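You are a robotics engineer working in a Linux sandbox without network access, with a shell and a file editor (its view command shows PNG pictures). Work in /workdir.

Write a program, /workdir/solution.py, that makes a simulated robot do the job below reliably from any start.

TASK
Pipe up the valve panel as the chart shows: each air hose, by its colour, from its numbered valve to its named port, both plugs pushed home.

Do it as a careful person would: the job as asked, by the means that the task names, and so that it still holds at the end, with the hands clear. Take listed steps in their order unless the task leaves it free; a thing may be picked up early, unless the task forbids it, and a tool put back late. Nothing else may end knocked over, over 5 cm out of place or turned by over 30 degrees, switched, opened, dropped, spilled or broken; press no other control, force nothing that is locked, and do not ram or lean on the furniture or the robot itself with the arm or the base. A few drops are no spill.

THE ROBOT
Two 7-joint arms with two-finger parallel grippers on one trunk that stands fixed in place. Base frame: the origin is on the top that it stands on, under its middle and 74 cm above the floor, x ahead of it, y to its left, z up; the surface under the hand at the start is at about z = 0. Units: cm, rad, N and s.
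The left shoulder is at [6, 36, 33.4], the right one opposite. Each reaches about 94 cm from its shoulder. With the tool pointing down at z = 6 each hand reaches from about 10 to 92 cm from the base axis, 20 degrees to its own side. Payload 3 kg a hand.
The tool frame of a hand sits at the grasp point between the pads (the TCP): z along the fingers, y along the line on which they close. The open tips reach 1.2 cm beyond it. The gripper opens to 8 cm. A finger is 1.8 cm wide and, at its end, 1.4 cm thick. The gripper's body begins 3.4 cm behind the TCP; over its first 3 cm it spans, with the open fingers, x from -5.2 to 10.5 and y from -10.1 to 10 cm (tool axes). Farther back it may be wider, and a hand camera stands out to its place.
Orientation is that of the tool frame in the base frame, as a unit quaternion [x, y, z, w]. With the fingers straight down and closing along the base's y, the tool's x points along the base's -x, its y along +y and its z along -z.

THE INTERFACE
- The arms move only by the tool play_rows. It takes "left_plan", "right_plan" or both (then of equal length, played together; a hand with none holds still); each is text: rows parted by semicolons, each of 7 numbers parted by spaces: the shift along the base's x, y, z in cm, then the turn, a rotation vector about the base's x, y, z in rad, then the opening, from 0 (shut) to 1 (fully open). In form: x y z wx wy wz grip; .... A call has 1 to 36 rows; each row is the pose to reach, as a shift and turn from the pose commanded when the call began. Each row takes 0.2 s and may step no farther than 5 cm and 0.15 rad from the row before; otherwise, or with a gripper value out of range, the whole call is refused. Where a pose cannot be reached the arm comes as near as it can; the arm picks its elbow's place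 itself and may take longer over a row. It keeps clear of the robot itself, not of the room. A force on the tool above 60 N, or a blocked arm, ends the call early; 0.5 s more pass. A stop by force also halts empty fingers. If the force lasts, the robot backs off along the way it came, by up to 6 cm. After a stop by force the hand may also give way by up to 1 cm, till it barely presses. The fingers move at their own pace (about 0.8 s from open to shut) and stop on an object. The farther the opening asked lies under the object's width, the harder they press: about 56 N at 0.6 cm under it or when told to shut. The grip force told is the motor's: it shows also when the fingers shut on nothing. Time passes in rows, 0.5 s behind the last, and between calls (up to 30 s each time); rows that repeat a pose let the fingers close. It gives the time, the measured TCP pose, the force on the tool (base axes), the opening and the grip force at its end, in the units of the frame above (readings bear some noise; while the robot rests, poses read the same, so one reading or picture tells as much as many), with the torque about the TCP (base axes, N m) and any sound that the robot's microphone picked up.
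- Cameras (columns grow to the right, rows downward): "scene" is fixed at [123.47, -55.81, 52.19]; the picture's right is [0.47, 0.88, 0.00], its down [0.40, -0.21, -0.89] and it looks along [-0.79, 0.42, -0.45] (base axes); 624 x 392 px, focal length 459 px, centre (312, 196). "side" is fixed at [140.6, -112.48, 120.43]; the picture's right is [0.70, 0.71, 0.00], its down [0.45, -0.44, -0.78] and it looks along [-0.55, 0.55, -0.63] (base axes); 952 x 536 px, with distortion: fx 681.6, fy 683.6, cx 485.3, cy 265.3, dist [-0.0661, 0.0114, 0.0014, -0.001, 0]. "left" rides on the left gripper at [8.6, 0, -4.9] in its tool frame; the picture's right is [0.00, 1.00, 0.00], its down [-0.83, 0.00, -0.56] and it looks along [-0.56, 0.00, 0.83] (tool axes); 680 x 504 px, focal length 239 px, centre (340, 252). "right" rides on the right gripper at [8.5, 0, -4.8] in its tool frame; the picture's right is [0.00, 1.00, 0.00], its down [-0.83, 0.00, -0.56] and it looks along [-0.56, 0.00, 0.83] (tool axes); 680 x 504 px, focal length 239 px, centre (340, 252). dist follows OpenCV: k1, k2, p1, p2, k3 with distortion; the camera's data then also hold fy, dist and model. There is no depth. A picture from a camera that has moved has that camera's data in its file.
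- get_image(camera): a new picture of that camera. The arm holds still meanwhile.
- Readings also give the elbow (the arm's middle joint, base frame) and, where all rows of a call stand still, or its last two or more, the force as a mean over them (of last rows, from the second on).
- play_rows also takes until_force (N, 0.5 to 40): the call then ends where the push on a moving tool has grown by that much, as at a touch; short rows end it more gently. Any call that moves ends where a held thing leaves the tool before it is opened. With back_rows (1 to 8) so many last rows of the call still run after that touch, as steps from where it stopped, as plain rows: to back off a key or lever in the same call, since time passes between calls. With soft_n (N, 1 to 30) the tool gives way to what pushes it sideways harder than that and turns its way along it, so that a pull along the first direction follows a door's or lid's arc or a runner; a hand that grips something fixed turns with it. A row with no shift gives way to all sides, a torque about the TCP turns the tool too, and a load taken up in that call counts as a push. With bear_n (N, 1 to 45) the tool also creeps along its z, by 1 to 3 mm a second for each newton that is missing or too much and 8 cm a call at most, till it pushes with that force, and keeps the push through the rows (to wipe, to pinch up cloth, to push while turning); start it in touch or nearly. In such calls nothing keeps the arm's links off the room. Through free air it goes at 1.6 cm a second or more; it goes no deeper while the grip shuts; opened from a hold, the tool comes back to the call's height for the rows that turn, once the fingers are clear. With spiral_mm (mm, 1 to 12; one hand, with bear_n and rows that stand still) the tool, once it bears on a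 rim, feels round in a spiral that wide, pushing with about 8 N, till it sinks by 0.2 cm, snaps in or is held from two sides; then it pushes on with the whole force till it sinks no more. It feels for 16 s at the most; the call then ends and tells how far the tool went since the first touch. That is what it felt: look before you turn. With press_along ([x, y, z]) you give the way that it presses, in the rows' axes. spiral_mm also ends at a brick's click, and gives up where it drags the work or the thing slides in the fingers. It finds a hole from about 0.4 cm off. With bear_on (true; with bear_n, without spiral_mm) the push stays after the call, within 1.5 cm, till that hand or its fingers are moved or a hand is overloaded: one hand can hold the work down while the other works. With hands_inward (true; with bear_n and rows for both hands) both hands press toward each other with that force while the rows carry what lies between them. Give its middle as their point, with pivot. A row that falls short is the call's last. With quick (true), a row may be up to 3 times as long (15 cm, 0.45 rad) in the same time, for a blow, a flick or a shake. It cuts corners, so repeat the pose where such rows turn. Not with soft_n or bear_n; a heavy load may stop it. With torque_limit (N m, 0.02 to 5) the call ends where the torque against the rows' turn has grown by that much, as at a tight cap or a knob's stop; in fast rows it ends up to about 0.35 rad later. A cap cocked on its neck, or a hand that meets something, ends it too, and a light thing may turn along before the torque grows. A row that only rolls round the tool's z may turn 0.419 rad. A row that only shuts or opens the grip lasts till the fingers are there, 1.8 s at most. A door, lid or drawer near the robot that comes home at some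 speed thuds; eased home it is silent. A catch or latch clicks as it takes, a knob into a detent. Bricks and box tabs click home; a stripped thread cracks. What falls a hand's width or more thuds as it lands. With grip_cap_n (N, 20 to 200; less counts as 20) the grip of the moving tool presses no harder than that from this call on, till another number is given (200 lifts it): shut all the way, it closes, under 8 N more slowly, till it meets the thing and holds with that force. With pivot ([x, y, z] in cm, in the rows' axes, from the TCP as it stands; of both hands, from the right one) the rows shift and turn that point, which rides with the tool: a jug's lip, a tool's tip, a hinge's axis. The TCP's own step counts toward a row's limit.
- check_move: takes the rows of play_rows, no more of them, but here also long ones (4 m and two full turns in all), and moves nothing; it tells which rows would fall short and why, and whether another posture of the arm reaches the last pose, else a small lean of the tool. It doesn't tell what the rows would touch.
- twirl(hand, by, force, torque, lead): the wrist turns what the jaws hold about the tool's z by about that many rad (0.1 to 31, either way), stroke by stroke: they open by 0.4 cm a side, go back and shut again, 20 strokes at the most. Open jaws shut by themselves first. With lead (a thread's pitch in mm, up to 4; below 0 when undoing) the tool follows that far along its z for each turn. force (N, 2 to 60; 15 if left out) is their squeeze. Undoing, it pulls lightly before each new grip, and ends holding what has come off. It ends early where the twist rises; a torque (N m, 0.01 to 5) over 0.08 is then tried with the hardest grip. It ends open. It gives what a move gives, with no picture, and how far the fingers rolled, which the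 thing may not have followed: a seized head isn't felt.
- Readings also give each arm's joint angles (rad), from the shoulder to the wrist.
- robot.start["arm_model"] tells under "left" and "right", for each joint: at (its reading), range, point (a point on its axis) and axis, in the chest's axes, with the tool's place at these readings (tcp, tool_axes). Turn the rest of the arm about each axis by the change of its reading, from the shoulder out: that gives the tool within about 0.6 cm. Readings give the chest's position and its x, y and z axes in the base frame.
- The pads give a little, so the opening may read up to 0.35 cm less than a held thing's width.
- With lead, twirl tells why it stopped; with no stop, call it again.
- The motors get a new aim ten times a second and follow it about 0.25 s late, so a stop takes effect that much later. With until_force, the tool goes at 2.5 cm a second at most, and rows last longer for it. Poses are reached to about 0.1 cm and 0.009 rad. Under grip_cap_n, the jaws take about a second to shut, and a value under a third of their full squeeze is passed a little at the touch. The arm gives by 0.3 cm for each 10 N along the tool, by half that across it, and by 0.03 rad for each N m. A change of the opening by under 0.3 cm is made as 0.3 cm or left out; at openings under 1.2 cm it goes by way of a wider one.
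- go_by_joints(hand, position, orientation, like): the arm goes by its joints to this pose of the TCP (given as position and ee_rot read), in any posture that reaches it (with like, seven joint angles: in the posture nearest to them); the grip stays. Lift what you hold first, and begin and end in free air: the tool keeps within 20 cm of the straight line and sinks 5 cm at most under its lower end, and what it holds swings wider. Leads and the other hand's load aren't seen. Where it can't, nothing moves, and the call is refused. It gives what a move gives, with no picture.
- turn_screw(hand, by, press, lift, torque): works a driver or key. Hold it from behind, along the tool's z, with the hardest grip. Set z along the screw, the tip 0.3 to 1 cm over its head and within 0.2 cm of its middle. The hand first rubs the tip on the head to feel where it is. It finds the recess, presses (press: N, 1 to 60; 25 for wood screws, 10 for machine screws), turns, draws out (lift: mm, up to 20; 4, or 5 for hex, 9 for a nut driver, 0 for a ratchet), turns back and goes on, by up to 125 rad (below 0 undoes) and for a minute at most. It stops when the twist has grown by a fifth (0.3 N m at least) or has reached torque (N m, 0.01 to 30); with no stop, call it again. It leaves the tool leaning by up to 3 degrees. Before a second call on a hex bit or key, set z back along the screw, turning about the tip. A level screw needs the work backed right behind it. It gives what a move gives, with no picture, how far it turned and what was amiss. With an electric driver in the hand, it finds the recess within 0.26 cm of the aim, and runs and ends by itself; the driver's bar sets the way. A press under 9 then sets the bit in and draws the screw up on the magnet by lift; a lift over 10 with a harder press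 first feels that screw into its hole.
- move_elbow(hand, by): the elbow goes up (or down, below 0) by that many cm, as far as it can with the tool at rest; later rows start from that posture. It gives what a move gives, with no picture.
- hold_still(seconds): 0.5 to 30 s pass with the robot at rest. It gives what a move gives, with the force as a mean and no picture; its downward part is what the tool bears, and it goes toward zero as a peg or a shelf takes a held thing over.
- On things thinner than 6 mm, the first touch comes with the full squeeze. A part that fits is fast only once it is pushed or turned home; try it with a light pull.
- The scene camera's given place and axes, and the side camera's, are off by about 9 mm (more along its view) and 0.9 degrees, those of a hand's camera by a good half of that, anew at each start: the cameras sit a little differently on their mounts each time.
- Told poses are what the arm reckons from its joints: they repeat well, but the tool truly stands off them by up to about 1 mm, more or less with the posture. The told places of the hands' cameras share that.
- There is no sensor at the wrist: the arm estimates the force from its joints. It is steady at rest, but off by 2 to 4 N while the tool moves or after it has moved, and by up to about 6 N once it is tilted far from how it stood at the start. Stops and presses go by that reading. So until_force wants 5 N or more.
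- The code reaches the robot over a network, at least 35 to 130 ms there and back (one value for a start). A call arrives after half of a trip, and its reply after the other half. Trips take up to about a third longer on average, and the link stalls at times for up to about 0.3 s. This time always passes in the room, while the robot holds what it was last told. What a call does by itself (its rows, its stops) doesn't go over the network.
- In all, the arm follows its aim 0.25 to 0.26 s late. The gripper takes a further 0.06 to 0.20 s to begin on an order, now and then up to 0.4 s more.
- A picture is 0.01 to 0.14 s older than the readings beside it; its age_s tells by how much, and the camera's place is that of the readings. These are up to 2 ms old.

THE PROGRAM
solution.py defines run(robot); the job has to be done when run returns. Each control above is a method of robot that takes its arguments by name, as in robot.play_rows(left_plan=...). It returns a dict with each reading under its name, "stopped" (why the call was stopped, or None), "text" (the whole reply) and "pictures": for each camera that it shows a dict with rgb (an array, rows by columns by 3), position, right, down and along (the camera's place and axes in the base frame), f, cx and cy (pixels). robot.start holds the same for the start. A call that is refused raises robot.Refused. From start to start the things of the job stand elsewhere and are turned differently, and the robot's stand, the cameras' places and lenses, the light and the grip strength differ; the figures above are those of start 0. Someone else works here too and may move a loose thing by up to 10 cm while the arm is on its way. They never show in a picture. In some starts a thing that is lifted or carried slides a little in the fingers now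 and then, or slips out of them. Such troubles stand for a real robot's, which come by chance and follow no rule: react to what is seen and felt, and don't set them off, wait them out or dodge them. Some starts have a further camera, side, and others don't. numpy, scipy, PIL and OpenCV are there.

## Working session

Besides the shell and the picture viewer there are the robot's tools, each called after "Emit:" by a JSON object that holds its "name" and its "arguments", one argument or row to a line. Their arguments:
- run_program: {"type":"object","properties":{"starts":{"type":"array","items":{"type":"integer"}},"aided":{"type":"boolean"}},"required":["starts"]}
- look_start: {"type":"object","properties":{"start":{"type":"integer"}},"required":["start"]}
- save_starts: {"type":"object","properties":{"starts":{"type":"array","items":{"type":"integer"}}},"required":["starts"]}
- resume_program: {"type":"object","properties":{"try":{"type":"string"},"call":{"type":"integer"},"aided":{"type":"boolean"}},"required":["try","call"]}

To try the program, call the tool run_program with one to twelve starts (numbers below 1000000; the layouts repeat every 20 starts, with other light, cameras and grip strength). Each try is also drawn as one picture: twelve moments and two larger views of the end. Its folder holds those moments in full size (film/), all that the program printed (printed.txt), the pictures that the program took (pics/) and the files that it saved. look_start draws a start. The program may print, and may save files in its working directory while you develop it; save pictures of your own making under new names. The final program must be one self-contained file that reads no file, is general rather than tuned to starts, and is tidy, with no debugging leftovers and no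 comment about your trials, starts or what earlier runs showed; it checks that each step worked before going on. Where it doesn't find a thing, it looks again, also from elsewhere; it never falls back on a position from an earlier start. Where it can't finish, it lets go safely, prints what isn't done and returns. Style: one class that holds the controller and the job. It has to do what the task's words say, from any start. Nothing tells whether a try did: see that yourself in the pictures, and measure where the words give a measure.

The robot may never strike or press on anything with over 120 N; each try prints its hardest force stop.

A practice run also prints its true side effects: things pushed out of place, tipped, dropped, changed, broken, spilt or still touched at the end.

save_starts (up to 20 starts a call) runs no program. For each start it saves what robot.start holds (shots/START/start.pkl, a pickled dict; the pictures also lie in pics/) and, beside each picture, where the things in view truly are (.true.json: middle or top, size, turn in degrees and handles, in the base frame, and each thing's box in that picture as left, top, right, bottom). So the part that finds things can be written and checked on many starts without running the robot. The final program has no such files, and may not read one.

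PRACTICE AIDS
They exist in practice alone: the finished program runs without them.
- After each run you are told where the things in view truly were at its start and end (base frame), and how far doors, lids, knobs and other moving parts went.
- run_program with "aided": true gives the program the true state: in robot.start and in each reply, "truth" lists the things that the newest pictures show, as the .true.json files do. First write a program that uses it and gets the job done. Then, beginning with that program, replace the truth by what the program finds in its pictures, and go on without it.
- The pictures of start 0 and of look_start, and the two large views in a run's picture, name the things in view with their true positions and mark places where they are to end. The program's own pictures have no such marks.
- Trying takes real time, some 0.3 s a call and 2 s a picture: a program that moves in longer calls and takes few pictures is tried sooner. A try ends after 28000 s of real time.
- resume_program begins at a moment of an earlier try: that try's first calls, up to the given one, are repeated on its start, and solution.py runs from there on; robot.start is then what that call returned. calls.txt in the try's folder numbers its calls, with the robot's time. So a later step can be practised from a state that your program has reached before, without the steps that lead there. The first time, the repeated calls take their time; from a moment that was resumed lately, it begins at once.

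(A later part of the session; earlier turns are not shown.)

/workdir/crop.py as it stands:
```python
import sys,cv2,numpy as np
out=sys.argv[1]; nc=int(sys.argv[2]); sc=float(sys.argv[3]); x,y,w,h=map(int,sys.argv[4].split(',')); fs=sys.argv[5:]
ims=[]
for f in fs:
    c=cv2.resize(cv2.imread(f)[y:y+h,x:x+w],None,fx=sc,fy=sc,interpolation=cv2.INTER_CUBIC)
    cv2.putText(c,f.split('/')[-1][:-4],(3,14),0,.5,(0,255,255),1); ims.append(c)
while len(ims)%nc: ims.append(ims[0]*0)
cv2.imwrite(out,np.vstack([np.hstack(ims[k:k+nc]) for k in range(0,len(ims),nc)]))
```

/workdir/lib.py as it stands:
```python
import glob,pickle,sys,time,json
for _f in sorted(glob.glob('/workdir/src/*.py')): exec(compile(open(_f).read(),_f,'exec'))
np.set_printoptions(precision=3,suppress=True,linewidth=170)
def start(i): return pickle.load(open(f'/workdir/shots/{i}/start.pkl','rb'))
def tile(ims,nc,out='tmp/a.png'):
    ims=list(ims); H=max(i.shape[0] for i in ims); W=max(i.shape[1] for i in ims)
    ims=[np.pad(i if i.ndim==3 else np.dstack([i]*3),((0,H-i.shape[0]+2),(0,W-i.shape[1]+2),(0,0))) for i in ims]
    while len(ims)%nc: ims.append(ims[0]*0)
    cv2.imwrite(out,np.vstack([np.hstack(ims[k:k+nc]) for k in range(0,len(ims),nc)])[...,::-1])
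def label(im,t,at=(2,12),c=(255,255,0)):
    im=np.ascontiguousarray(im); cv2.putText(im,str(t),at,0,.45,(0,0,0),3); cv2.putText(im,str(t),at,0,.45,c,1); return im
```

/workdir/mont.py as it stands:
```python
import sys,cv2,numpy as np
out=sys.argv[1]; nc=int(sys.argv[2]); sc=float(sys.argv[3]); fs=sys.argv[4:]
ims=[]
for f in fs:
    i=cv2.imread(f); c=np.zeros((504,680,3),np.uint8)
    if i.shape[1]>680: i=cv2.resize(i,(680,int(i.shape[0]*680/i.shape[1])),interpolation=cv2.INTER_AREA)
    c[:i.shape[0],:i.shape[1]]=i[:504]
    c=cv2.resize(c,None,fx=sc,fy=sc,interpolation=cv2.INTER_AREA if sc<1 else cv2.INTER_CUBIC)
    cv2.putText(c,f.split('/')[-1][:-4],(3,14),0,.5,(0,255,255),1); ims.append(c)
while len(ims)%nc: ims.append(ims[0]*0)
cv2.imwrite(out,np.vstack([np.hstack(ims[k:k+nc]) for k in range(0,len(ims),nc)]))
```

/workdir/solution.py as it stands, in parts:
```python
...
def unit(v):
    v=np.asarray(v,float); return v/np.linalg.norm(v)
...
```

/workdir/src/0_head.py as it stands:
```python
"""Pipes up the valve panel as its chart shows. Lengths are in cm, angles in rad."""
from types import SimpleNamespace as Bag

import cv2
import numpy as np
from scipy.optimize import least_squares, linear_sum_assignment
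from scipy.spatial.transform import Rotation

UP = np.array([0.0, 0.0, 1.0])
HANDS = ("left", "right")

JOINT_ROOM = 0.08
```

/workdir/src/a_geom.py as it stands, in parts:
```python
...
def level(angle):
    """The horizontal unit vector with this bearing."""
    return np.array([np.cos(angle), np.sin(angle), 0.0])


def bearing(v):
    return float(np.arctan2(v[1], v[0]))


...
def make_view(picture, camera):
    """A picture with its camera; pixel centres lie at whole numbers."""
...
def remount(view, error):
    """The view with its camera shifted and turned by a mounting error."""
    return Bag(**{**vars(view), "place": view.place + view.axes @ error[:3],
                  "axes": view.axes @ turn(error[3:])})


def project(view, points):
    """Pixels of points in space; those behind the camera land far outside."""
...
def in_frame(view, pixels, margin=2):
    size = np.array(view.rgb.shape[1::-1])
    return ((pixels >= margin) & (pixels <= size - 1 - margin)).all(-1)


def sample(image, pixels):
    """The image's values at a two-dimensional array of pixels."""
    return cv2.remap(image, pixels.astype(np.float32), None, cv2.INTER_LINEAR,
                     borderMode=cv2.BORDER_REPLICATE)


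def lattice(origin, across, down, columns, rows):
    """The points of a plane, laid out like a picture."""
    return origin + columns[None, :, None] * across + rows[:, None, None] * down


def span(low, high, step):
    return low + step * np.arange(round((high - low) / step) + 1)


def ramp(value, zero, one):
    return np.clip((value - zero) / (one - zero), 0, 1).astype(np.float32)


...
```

View /workdir/tmp/a.png

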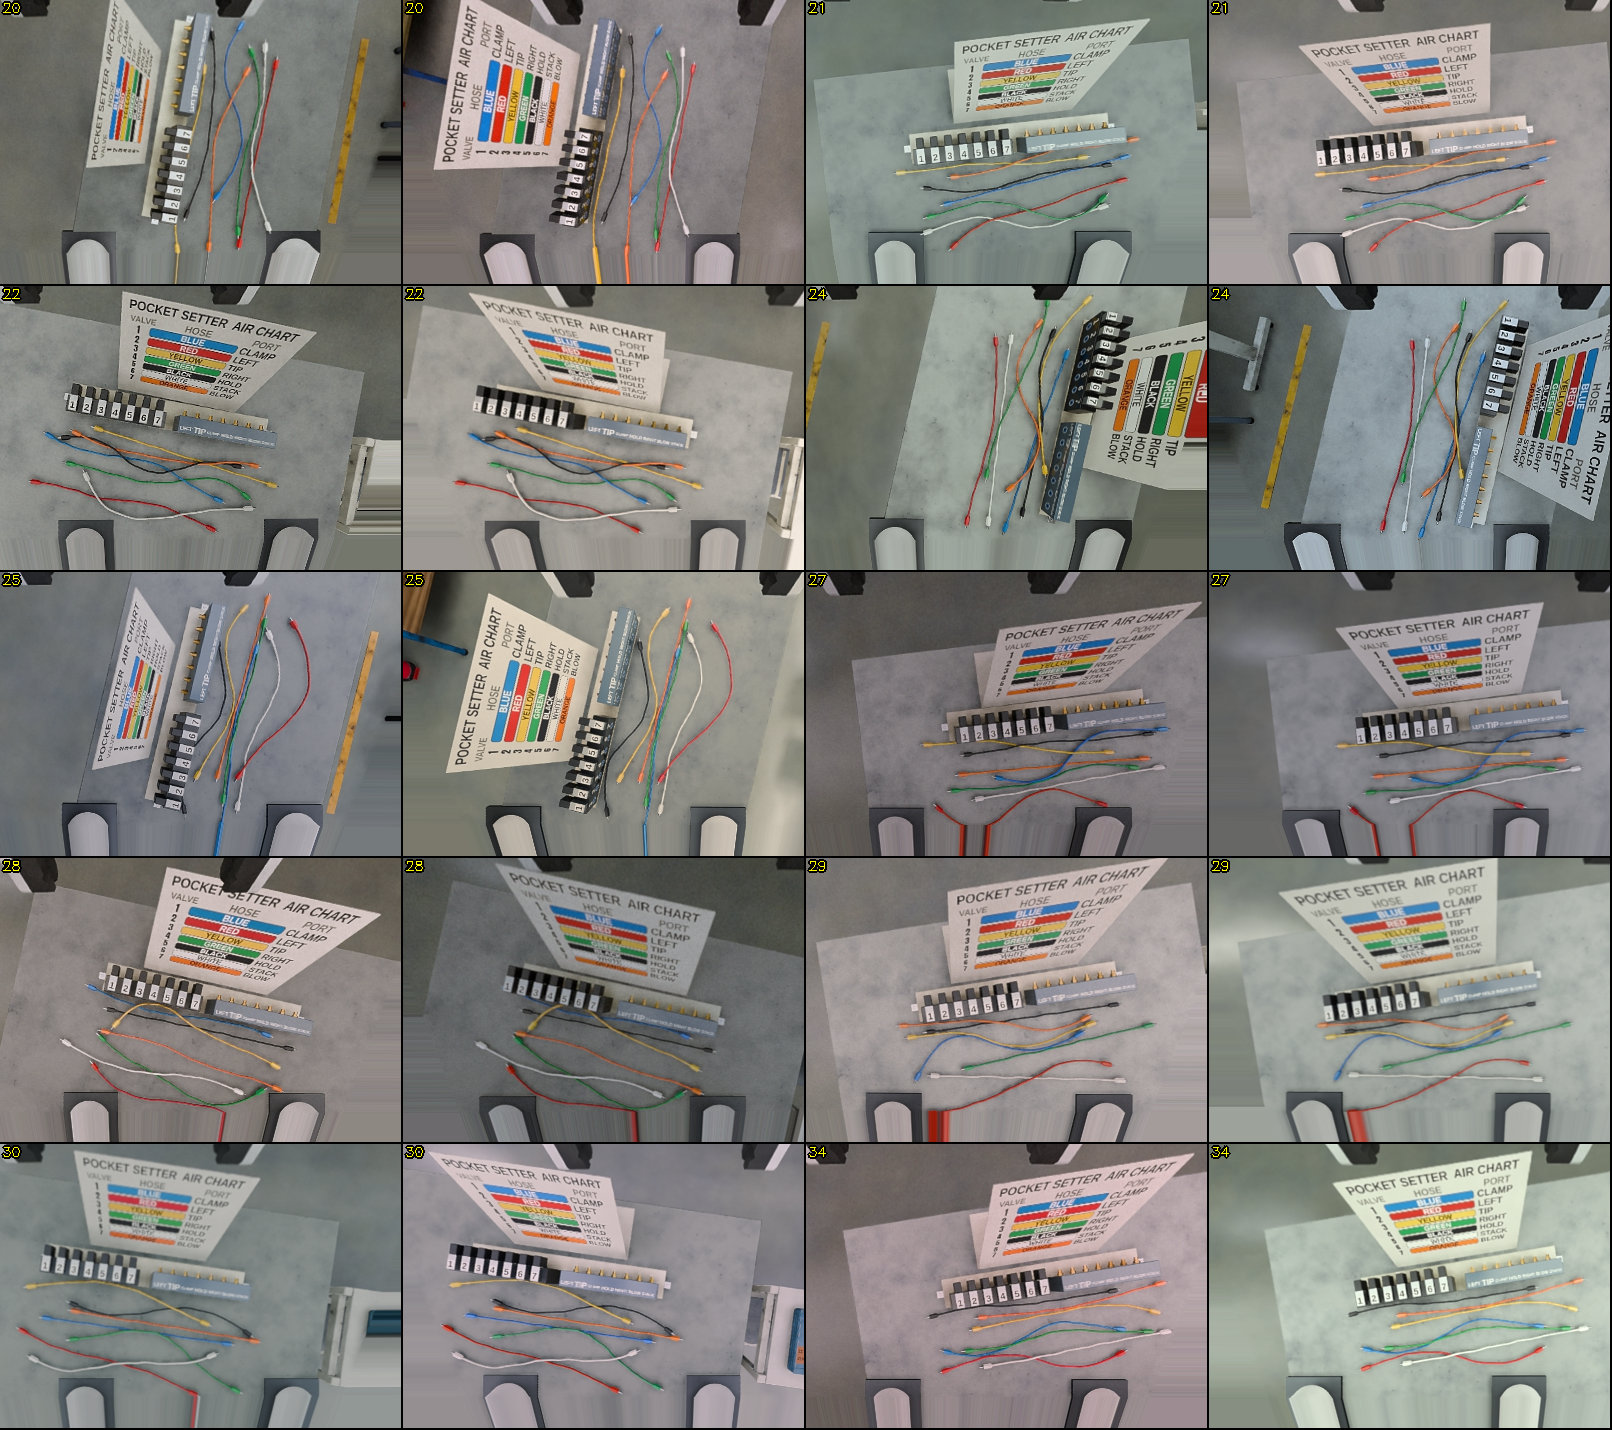

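```bash
cd /workdir
cat > src/b_panel.py <<'EOF'
# ---------------------------------------------------------------- the panel
# Panel coordinates run from the first valve's socket: along the row, into the panel, up.


def make_panel(fit):
    """The panel from its first socket's place, its yaw, its pitch and the first port's offset."""
    along, inward = level(fit[3]), level(fit[3] + np.pi / 2)
    offsets = np.r_[np.arange(ROWS) * fit[4], fit[5] + np.arange(ROWS) * fit[4]]
    return Bag(fit=fit, origin=fit[:3], along=along, inward=inward, heading=bearing(inward),
               axes=np.column_stack([along, inward, UP]), length=offsets[-1], pitch=fit[4],
               sockets=fit[:3] + offsets[:, None] * along, table=fit[2] - SOCKET_HEIGHT)


def on_table(panel, along, out, height=0.0):
    """The point so far along the panel, out from its face and above the table."""
    return panel.origin + panel.axes @ [along, -out, height - SOCKET_HEIGHT]


def guess_panel(views):
    """A rough panel from overhead views, by its row of white valves with black coils; or None."""
    xs, ys = span(-10, 115, 0.5), span(-80, 80, 0.5)
    tops = []
    for view in views:
        pixels = project(view, lattice(VALVE_TOP * UP, level(0), level(np.pi / 2), xs, ys))
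        grey = sample(view.rgb, pixels).mean(-1)
        tops.append(in_frame(view, pixels) * np.clip(grey / np.median(view.rgb) - 1, -0.6, 0.4))
    top = np.mean(tops, axis=0).astype(np.float32)
    x, y = np.meshgrid(span(-17, 17, 0.5), span(-17, 17, 0.5))
    best, found = 0.25, None
    for yaw in np.radians(np.arange(0, 360, 1.0)):
        along, depth = x * np.cos(yaw) + y * np.sin(yaw), y * np.cos(yaw) - x * np.sin(yaw)
        comb = np.cos(2 * np.pi * along / PITCH) * (abs(along) < PITCH * ROWS / 2)
        valves, coils = ramp(abs(depth - 2.7), 2.5, 2.0), ramp(abs(depth - 6.5), 1.8, 1.3)
        kernel = comb * (valves - coils) + 0.4 * np.maximum(comb, 0) * (valves - 1.45 * coils)
        score = cv2.filter2D(top, -1, 2 * kernel / abs(kernel).sum())
        if score.max() > best:
            best, (row, column) = score.max(), np.unravel_index(score.argmax(), score.shape)
            first = np.array([xs[column], ys[row], SOCKET_HEIGHT]) - 3 * PITCH * level(yaw)
            found = make_panel(np.r_[first, yaw, PITCH, FIRST_PORT])
    return found


def ring_pattern():
    radius = np.hypot(*np.meshgrid(span(-1.35, 1.35, 0.05), span(-1.35, 1.35, 0.05)))
    pattern = np.zeros(radius.shape + (3,)) + (30, 35, 42)
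    for edge, colour in ((1.1, (160, 160, 165)), (0.8, (20, 80, 160)), (0.36, (15, 15, 15))):
        pattern += ramp(radius, edge + 0.025, edge - 0.025)[..., None] * (colour - pattern)
    return cv2.GaussianBlur(pattern.astype(np.float32), (0, 0), 1.4)


RING_PATTERN = ring_pattern()


def find_rings(view, panel, wide, tall):
    """Numbers and pixels of the empty sockets that show near where the panel puts them."""
    columns, rows = span(-1.35 - wide, 1.35 + wide, 0.05), span(-1.35 - tall, 1.35 + tall, 0.05)
    numbers, pixels = [], []
    for number, socket in enumerate(panel.sockets):
        if not in_frame(view, project(view, socket), 12) \
                or unit(socket - view.place) @ panel.inward < 0.25:
            continue
        patch = sample(view.rgb, project(view, lattice(socket, panel.along, UP, columns, rows)))
        score = cv2.matchTemplate(patch.astype(np.float32), RING_PATTERN, cv2.TM_CCOEFF_NORMED)
        row, column = np.unravel_index(score.argmax(), score.shape)
        if score.max() < 0.78 or not (0 < row < len(score) - 1 and 0 < column < len(score.T) - 1):
            continue
        fine = [(after - before) / (4 * peak - 2 * before - 2 * after) for before, peak, after
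                in (score[row, column - 1:column + 2], score[row - 1:row + 2, column])]
        shift = (np.array([column, row]) + fine) * 0.05 - [wide, tall]
        numbers.append(number)
        pixels.append(project(view, socket + shift[0] * panel.along + shift[1] * UP))
    return numbers, np.array(pixels)


def adjust(panel, mounts, sightings):
    """Fits the panel and the hand cameras' mounting errors to all sightings of sockets."""
    def misfits(values):
        sockets = make_panel(values[:6]).sockets
        errors = dict(zip(HANDS, values[6:].reshape(2, 6)))
        parts = [(values[4:6] - [PITCH, FIRST_PORT]) * [0.5, 0.06],
                 values[6:] * np.tile([0.3] * 3 + [18] * 3, 2)]
        for view, numbers, pixels in sightings:
            seen = project(remount(view, errors[view.camera]), sockets[numbers])
            distance = np.linalg.norm(sockets[numbers] - view.place, axis=1, keepdims=True)
            parts.append(((seen - pixels) * np.minimum(distance, 25) / view.focal).ravel())
        return np.concatenate(parts)

    start = np.r_[panel.fit, mounts["left"], mounts["right"]]
    values = least_squares(misfits, start, loss="soft_l1", f_scale=0.1, x_scale="jac").x
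    return make_panel(values[:6]), dict(zip(HANDS, values[6:].reshape(2, 6)))


EOF
cat >> src/0_head.py <<'EOF'
# The make of the panel. Its place, pitch and height are measured at every start.
ROWS = 7
PITCH = 4.2
FIRST_PORT = 34.2
SOCKET_HEIGHT = 4.0
VALVE_TOP = 9.9

EOF
cat > tmp/t.py <<'EOF'
exec(open('lib.py').read())
ims=[];G={}
for f in sorted(glob.glob('runs/006_*/shots.pkl')):
    V=[make_view(p,p['cam']) for p in pickle.load(open(f,'rb'))[:2]]
    t=time.time(); P=guess_panel(V); print(f,P.fit[:4],[guess_panel([v]).fit[:4]-P.fit[:4] for v in V],round(time.time()-t,1)); G[int(f[14:16])]=P.fit
    for v in V:
        lean=np.radians(35)
        im=sample(v.rgb,project(v,lattice(on_table(P,29.7,-11.5),P.along,-(P.inward*np.sin(lean)+UP*np.cos(lean)),span(-25,25,.125),span(-32,3,.125))))
        for k in range(0,400,40): cv2.line(im,(k,0),(k,5),(255,0,0)); cv2.line(im,(0,256-k),(5,256-k),(255,0,0))
        ims.append(label(im,f[14:16]))
tile(ims,4); pickle.dump(G,open('tmp/G.pkl','wb'))
EOF
python3 tmp/t.py
```

```text
runs/006_start20/shots.pkl [24.091  7.188  4.     6.109] [array([ 0.964, -0.217,  0.   ,  0.017]), array([0., 0., 0., 0.])] 3.9
runs/006_start21/shots.pkl [40.683 25.031  4.     4.817] [array([ 0.219,  0.521,  0.   , -0.017]), array([-0.5,  0. ,  0. ,  0. ])] 3.8Traceback (most recent call last):
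  File "/workdir/tmp/t.py", line 5, in <module>
    t=time.time(); P=guess_panel(V); print(f,P.fit[:4],[guess_panel([v]).fit[:4]-P.fit[:4] for v in V],round(time.time()-t,1)); G[int(f[14:16])]=P.fit
                                             ^^^^^
AttributeError: 'NoneType' object has no attribute 'fit'
```

View /workdir/tmp/a.png

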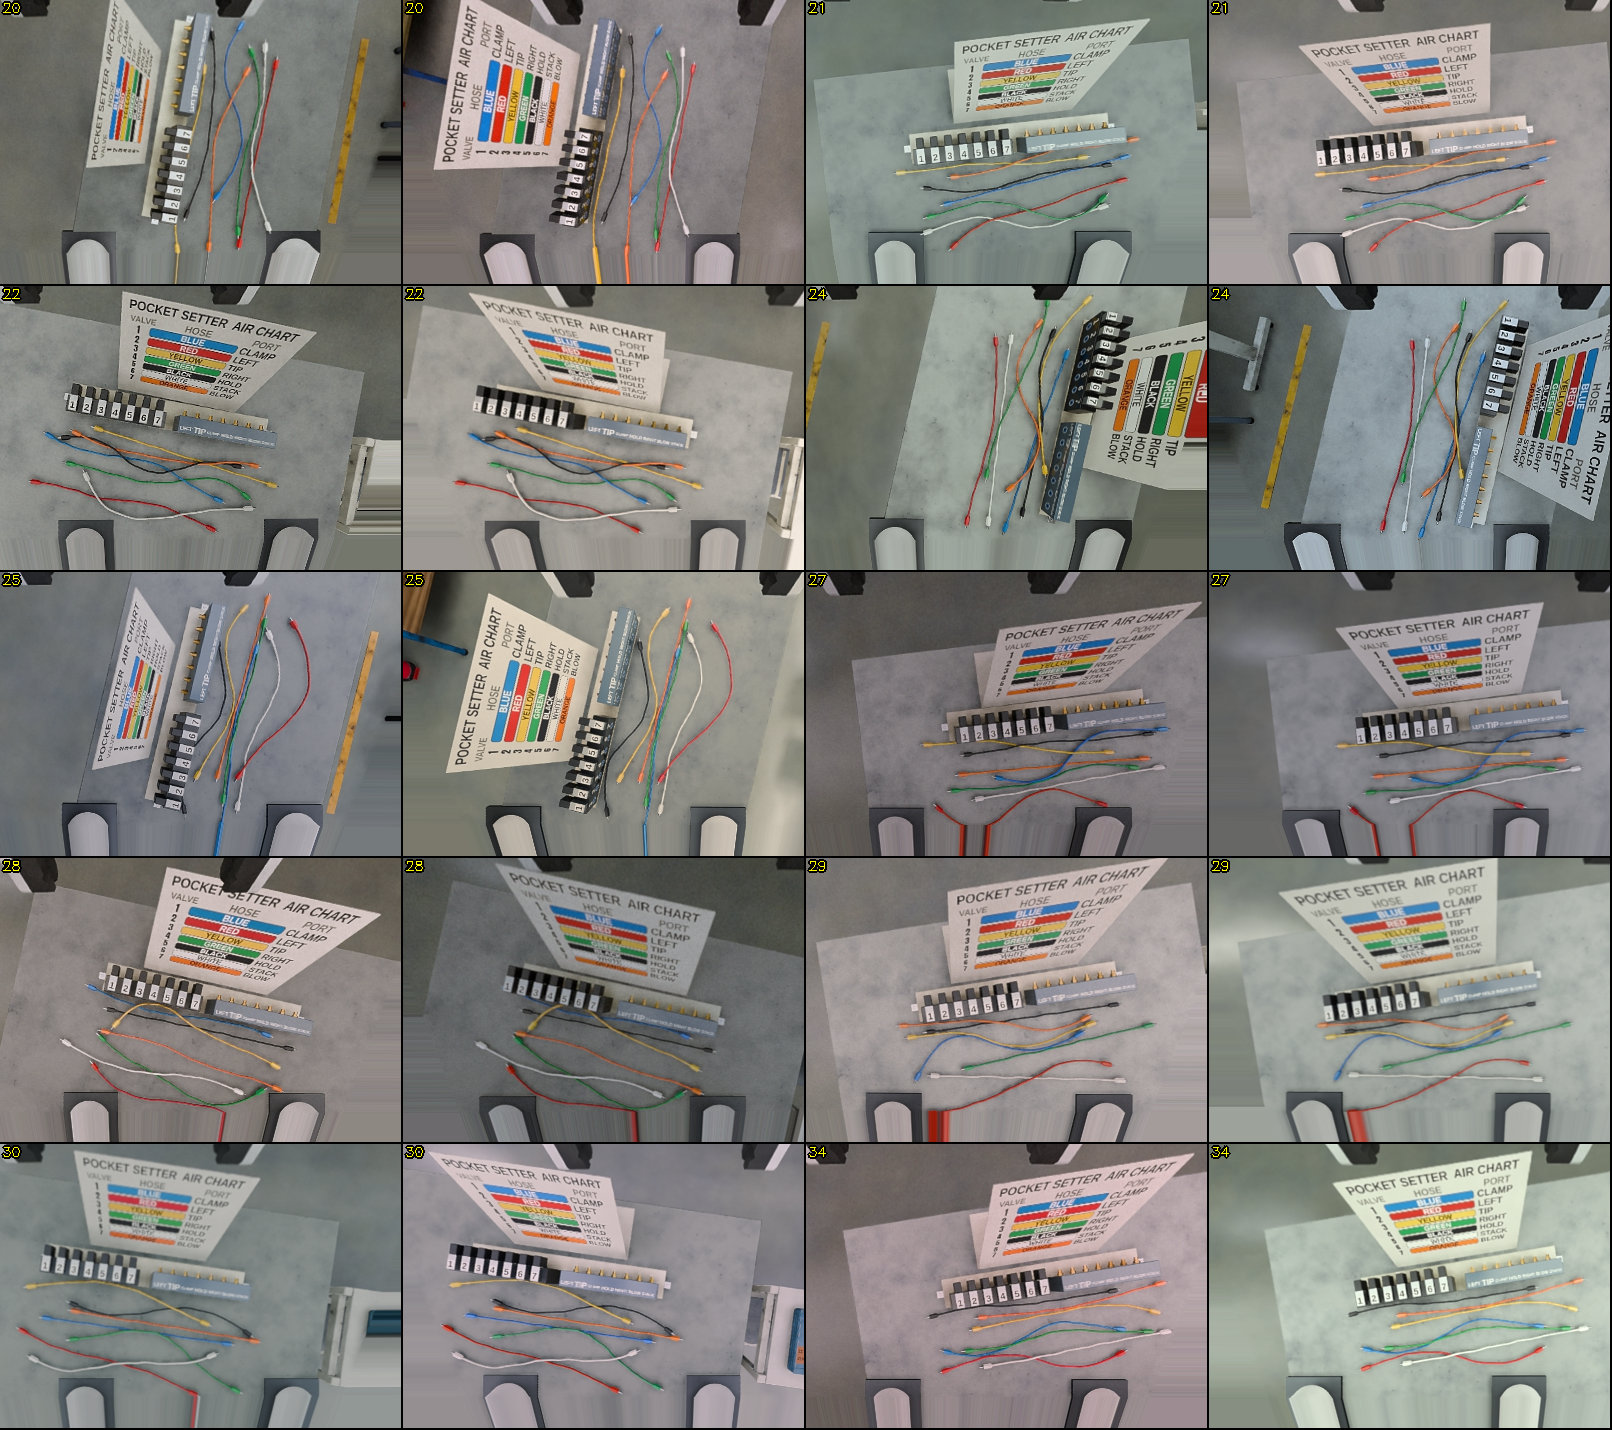

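```bash
cd /workdir && ls && for f in src/*.py; do echo "=== $f"; cat $f; done
```

```text
crop.py
dev
lib.py
mont.py
pics
runs
shots
solution.py
src
start0
tmp
=== src/0_head.py
"""Pipes up the valve panel as its chart shows. Lengths are in cm, angles in rad."""
from types import SimpleNamespace as Bag

import cv2
import numpy as np
from scipy.optimize import least_squares, linear_sum_assignment
from scipy.spatial.transform import Rotation

UP = np.array([0.0, 0.0, 1.0])
HANDS = ("left", "right")

JOINT_ROOM = 0.08


# The make of the panel. Its place, pitch and height are measured at every start.
ROWS = 7
PITCH = 4.2
FIRST_PORT = 34.2
SOCKET_HEIGHT = 4.0
VALVE_TOP = 9.9

=== src/a_geom.py
# ---------------------------------------------------------------- geometry and pictures


def unit(v):
    v = np.asarray(v, float)
    return v / np.linalg.norm(v, axis=-1, keepdims=True)


def level(angle):
    """The horizontal unit vector with this bearing."""
    return np.array([np.cos(angle), np.sin(angle), 0.0])


def bearing(v):
    return float(np.arctan2(v[1], v[0]))


def wrap(angle):
    return (angle + np.pi) % (2 * np.pi) - np.pi


def turn(vector):
    return Rotation.from_rotvec(vector).as_matrix()


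def turn_between(start, end):
    return Rotation.from_matrix(end @ np.swapaxes(start, -1, -2)).as_rotvec()


def tool_axes(heading, lean, camera_ahead=True):
    """The tool's axes with the fingers leaning from straight down toward a heading."""
    z = np.sin(lean) * level(heading) - np.cos(lean) * UP
    x = (np.cos(lean) * level(heading) + np.sin(lean) * UP) * (1 if camera_ahead else -1)
    return np.column_stack([x, np.cross(z, x), z])


def make_view(picture, camera):
    """A picture with its camera; pixel centres lie at whole numbers."""
    axes = np.column_stack([picture["right"], picture["down"], picture["along"]])
    return Bag(camera=camera, rgb=np.ascontiguousarray(picture["rgb"]),
               place=np.array(picture["position"], float),
               axes=Rotation.from_matrix(axes).as_matrix(),
               focal=np.array([picture["f"], picture.get("fy", picture["f"])]),
               centre=np.array([picture["cx"], picture["cy"]]) - 0.5,
               radial=np.array(picture.get("dist", (0, 0)))[:2])


def remount(view, error):
    """The view with its camera shifted and turned by a mounting error."""
    return Bag(**{**vars(view), "place": view.place + view.axes @ error[:3],
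                  "axes": view.axes @ turn(error[3:])})


def project(view, points):
    """Pixels of points in space; those behind the camera land far outside."""
    local = (np.asarray(points) - view.place) @ view.axes
    ray = local[..., :2] / np.maximum(local[..., 2:], 1e-3)
    if view.radial.any():
        r2 = np.minimum((ray ** 2).sum(-1, keepdims=True), 2.0)
        ray = ray * (1 + view.radial[0] * r2 + view.radial[1] * r2 ** 2)
    return np.clip(view.centre + view.focal * ray, -9999, 9999)


def in_frame(view, pixels, margin=2):
    size = np.array(view.rgb.shape[1::-1])
    return ((pixels >= margin) & (pixels <= size - 1 - margin)).all(-1)


def sample(image, pixels):
    """The image's values at a two-dimensional array of pixels."""
    return cv2.remap(image, pixels.astype(np.float32), None, cv2.INTER_LINEAR,
                     borderMode=cv2.BORDER_REPLICATE)


def lattice(origin, across, down, columns, rows):
    """The points of a plane, laid out like a picture."""
    return origin + columns[None, :, None] * across + rows[:, None, None] * down


def span(low, high, step):
    return low + step * np.arange(round((high - low) / step) + 1)


def ramp(value, zero, one):
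    return np.clip((value - zero) / (one - zero), 0, 1).astype(np.float32)


def disc(radius):
    size = 2 * int(round(radius)) + 1
    return cv2.getStructuringElement(cv2.MORPH_ELLIPSE, (size, size))


=== src/b_panel.py
# ---------------------------------------------------------------- the panel
# Panel coordinates run from the first valve's socket: along the row, into the panel, up.


def make_panel(fit):
    """The panel from its first socket's place, its yaw, its pitch and the first port's offset."""
    along, inward = level(fit[3]), level(fit[3] + np.pi / 2)
    offsets = np.r_[np.arange(ROWS) * fit[4], fit[5] + np.arange(ROWS) * fit[4]]
    return Bag(fit=fit, origin=fit[:3], along=along, inward=inward, heading=bearing(inward),
               axes=np.column_stack([along, inward, UP]), length=offsets[-1], pitch=fit[4],
               sockets=fit[:3] + offsets[:, None] * along, table=fit[2] - SOCKET_HEIGHT)


def on_table(panel, along, out, height=0.0):
    """The point so far along the panel, out from its face and above the table."""
    return panel.origin + panel.axes @ [along, -out, height - SOCKET_HEIGHT]


def guess_panel(views):
    """A rough panel from overhead views, by its row of white valves with black coils; or None."""
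    xs, ys = span(-10, 115, 0.5), span(-80, 80, 0.5)
    tops = []
    for view in views:
        pixels = project(view, lattice(VALVE_TOP * UP, level(0), level(np.pi / 2), xs, ys))
        grey = sample(view.rgb, pixels).mean(-1)
        tops.append(in_frame(view, pixels) * np.clip(grey / np.median(view.rgb) - 1, -0.6, 0.4))
    top = np.mean(tops, axis=0).astype(np.float32)
    x, y = np.meshgrid(span(-17, 17, 0.5), span(-17, 17, 0.5))
    best, found = 0.25, None
    for yaw in np.radians(np.arange(0, 360, 1.0)):
        along, depth = x * np.cos(yaw) + y * np.sin(yaw), y * np.cos(yaw) - x * np.sin(yaw)
        comb = np.cos(2 * np.pi * along / PITCH) * (abs(along) < PITCH * ROWS / 2)
        valves, coils = ramp(abs(depth - 2.7), 2.5, 2.0), ramp(abs(depth - 6.5), 1.8, 1.3)
        kernel = comb * (valves - coils) + 0.4 * np.maximum(comb, 0) * (valves - 1.45 * coils)
        score = cv2.filter2D(top, -1, 2 * kernel / abs(kernel).sum())
        if score.max() > best:
            best, (row, column) = score.max(), np.unravel_index(score.argmax(), score.shape)
            first = np.array([xs[column], ys[row], SOCKET_HEIGHT]) - 3 * PITCH * level(yaw)
            found = make_panel(np.r_[first, yaw, PITCH, FIRST_PORT])
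    return found


def ring_pattern():
    radius = np.hypot(*np.meshgrid(span(-1.35, 1.35, 0.05), span(-1.35, 1.35, 0.05)))
    pattern = np.zeros(radius.shape + (3,)) + (30, 35, 42)
    for edge, colour in ((1.1, (160, 160, 165)), (0.8, (20, 80, 160)), (0.36, (15, 15, 15))):
        pattern += ramp(radius, edge + 0.025, edge - 0.025)[..., None] * (colour - pattern)
    return cv2.GaussianBlur(pattern.astype(np.float32), (0, 0), 1.4)


RING_PATTERN = ring_pattern()


def find_rings(view, panel, wide, tall):
    """Numbers and pixels of the empty sockets that show near where the panel puts them."""
    columns, rows = span(-1.35 - wide, 1.35 + wide, 0.05), span(-1.35 - tall, 1.35 + tall, 0.05)
    numbers, pixels = [], []
    for number, socket in enumerate(panel.sockets):
        if not in_frame(view, project(view, socket), 12) \
                or unit(socket - view.place) @ panel.inward < 0.25:
            continue
        patch = sample(view.rgb, project(view, lattice(socket, panel.along, UP, columns, rows)))
        score = cv2.matchTemplate(patch.astype(np.float32), RING_PATTERN, cv2.TM_CCOEFF_NORMED)
        row, column = np.unravel_index(score.argmax(), score.shape)
        if score.max() < 0.78 or not (0 < row < len(score) - 1 and 0 < column < len(score.T) - 1):
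            continue
        fine = [(after - before) / (4 * peak - 2 * before - 2 * after) for before, peak, after
                in (score[row, column - 1:column + 2], score[row - 1:row + 2, column])]
        shift = (np.array([column, row]) + fine) * 0.05 - [wide, tall]
        numbers.append(number)
        pixels.append(project(view, socket + shift[0] * panel.along + shift[1] * UP))
    return numbers, np.array(pixels)


def adjust(panel, mounts, sightings):
    """Fits the panel and the hand cameras' mounting errors to all sightings of sockets."""
    def misfits(values):
        sockets = make_panel(values[:6]).sockets
        errors = dict(zip(HANDS, values[6:].reshape(2, 6)))
        parts = [(values[4:6] - [PITCH, FIRST_PORT]) * [0.5, 0.06],
                 values[6:] * np.tile([0.3] * 3 + [18] * 3, 2)]
        for view, numbers, pixels in sightings:
            seen = project(remount(view, errors[view.camera]), sockets[numbers])
            distance = np.linalg.norm(sockets[numbers] - view.place, axis=1, keepdims=True)
            parts.append(((seen - pixels) * np.minimum(distance, 25) / view.focal).ravel())
        return np.concatenate(parts)

    start = np.r_[panel.fit, mounts["left"], mounts["right"]]
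    values = least_squares(misfits, start, loss="soft_l1", f_scale=0.1, x_scale="jac").x
    return make_panel(values[:6]), dict(zip(HANDS, values[6:].reshape(2, 6)))


=== src/d_arm.py
# ---------------------------------------------------------------- the arms


def make_arm(model, chest):
    axes = unit(model["axis"])
    cross = np.array([np.cross(np.eye(3), axis) for axis in axes])
    points = np.vstack([model["point"], model["tcp"]]) + chest
    low, high = np.array(model["range"]).T
    return Bag(at=np.array(model["at"]), low=low, high=high, axes=axes, cross=cross,
               shoulder=points[0], links=np.diff(points, axis=0),
               tool=Rotation.from_matrix(np.transpose(model["tool_axes"])).as_matrix())


def chain(arm, postures):
    """Joint points (the TCP last), joint axes and tool axes for a stack of postures."""
    change = (np.atleast_2d(postures) - arm.at)[..., None, None]
    turns = np.eye(3) + np.sin(change) * arm.cross + (1 - np.cos(change)) * (arm.cross @ arm.cross)
    points, axes = np.empty((len(change), 8, 3)), np.empty((len(change), 7, 3))
    points[:, 0], total = arm.shoulder, np.eye(3)
    for joint in range(7):
        total = total @ turns[:, joint]
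        axes[:, joint] = total @ arm.axes[joint]
        points[:, joint + 1] = points[:, joint] + total @ arm.links[joint]
    return points, axes, total @ arm.tool


def reach(arm, postures, place, tool, steps):
    """Moves postures to a tool pose by the least joint motion; also tells which got there."""
    for step in range(steps + 1):
        points, axes, now = chain(arm, postures)
        error = np.hstack([(place - points[:, 7]) / 100, turn_between(now, tool)])
        if step == steps:
            return postures, np.abs(error).max(1) < 1e-3
        jacobian = np.concatenate([np.cross(axes, points[:, 7:] - points[:, :7]) / 100, axes], 2)
        normal = jacobian.transpose(0, 2, 1) @ jacobian + 1e-4 * np.eye(6)
        move = (jacobian @ np.linalg.solve(normal, error[..., None]))[..., 0]
        move /= np.maximum(1, np.abs(move).max(1, keepdims=True) / 0.5)
        postures = np.clip(postures + move, arm.low, arm.high)


def joint_room(arm, postures):
    """How far postures stay from the joints' ends, a stretched elbow and a folded wrist."""
    ends = np.minimum(postures - arm.low, arm.high - postures).min(-1)
    return np.minimum(ends, np.minimum(postures[..., 3] - 0.62, 2.3 - postures[..., 5]))


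def postures_for(arm, place, tool):
    """A spread of postures that all give this tool pose."""
    seeds = np.random.default_rng(0).uniform([-1.6, -0.6, -1.4, 1.2, -2.6, -0.3, -3.4],
                                             [1.9, 1.1, 1.4, 2.8, 2.6, 1.4, 1.9], (64, 7))
    found, there = reach(arm, seeds, place, tool, 18)
    found = found[there & (joint_room(arm, found) > JOINT_ROOM)]
    return found[np.unique(np.round(found / 0.25), axis=0, return_index=True)[1]]


def between(poses, shift=4.0, angle=0.14):
    """Poses in even steps along straight legs, without the first."""
    steps = []
    for (start, first), (end, last) in zip(poses, poses[1:]):
        vector = turn_between(first, last)
        count = int(max(np.linalg.norm(end - start) / shift, np.linalg.norm(vector) / angle)) + 1
        steps += [(start + (end - start) * part, turn(vector * part) @ first)
                  for part in np.arange(1, count + 1) / count]
    return steps


def hand_shape():
    """Balls (x, y, z, radius in tool axes) round the gripper's body, its box and its camera."""
    balls = [(x, y, z, 0.5) for y in span(-9.75, 9.75, 1.95) for side in (-1, 1)
             for x, z in ((1.8 * side, -3.95), (2.2 * side, -9.8))]
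    balls += [(x, y, z, 0.2) for y in (-1.5, 1.5)
              for x, z in ((-3.2, -4.9), (-4.1, -4.9), (-5.0, -4.9), (-5.0, -8.2))]
    balls += [(9.2, 0, -6.5, 1.9), (6.3, 0, -7.6, 1.4), (4.0, 0, -8.6, 1.4)]
    return np.array(balls)


HAND_BALLS = hand_shape()
LINK_RADII = np.array([7, 7, 7, 6.5, 6.5, 6.5, 6.5, 6.3, 6, 5, 4.2, 5.2, 5.5, 5.2, 5, 4.6, 3, 3])


def arm_shape(arm, postures):
    """Middles of the balls round the links and round the hand, and the TCP."""
    points, axes, tool = chain(arm, postures)
    shoulder, upper, elbow, wrist, tcp = (points[:, k] for k in (0, 2, 3, 4, 7))
    back = axes[:, 4] * np.sign(((elbow - wrist) * axes[:, 4]).sum(1, keepdims=True))
    side, down = -np.sign(arm.shoulder[1]) * axes[:, 5], tool[..., 2]
    links = [shoulder + 6 * axes[:, 1], shoulder - 6 * axes[:, 1],
             0.65 * shoulder + 0.35 * upper, 0.4 * shoulder + 0.6 * upper,
             0.2 * shoulder + 0.5 * upper + 0.3 * elbow,
             elbow + 5.5 * axes[:, 3], elbow - 5.5 * axes[:, 3],
             wrist + 31 * back, wrist + 23 * back, wrist + 16 * back + 5 * side,
             wrist + 8 * back + 8.5 * side, wrist + 8 * side, wrist,
             tcp - 20.7 * down, tcp - 24 * down, tcp - 14 * down,
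             tcp + tool @ np.array([-4.2, 4.2, -12.5]), tcp + tool @ np.array([-4.2, -4.2, -12.5])]
    return np.stack(links, 1), tcp[:, None] + HAND_BALLS[:, :3] @ tool.transpose(0, 2, 1), tcp


def box_distance(points, middle, axes, half):
    beyond = np.abs((points - middle) @ axes) - half
    return np.linalg.norm(np.maximum(beyond, 0), axis=-1) + np.minimum(beyond.max(-1), 0)


def rod_distance(points, start, end, radius):
    line = np.subtract(end, start)
    part = np.clip((points - start) @ line / (line @ line), 0, 1)
    return np.linalg.norm(points - start - part[..., None] * line, axis=-1) - radius


def balls_distance(points, middles, radii):
    squares = (points ** 2).sum(-1)[..., None] + (middles ** 2).sum(-1)[..., None, :] \
        - 2 * points @ np.swapaxes(middles, -1, -2)
    return (np.sqrt(np.maximum(squares, 0)) - radii).min(-1)
```

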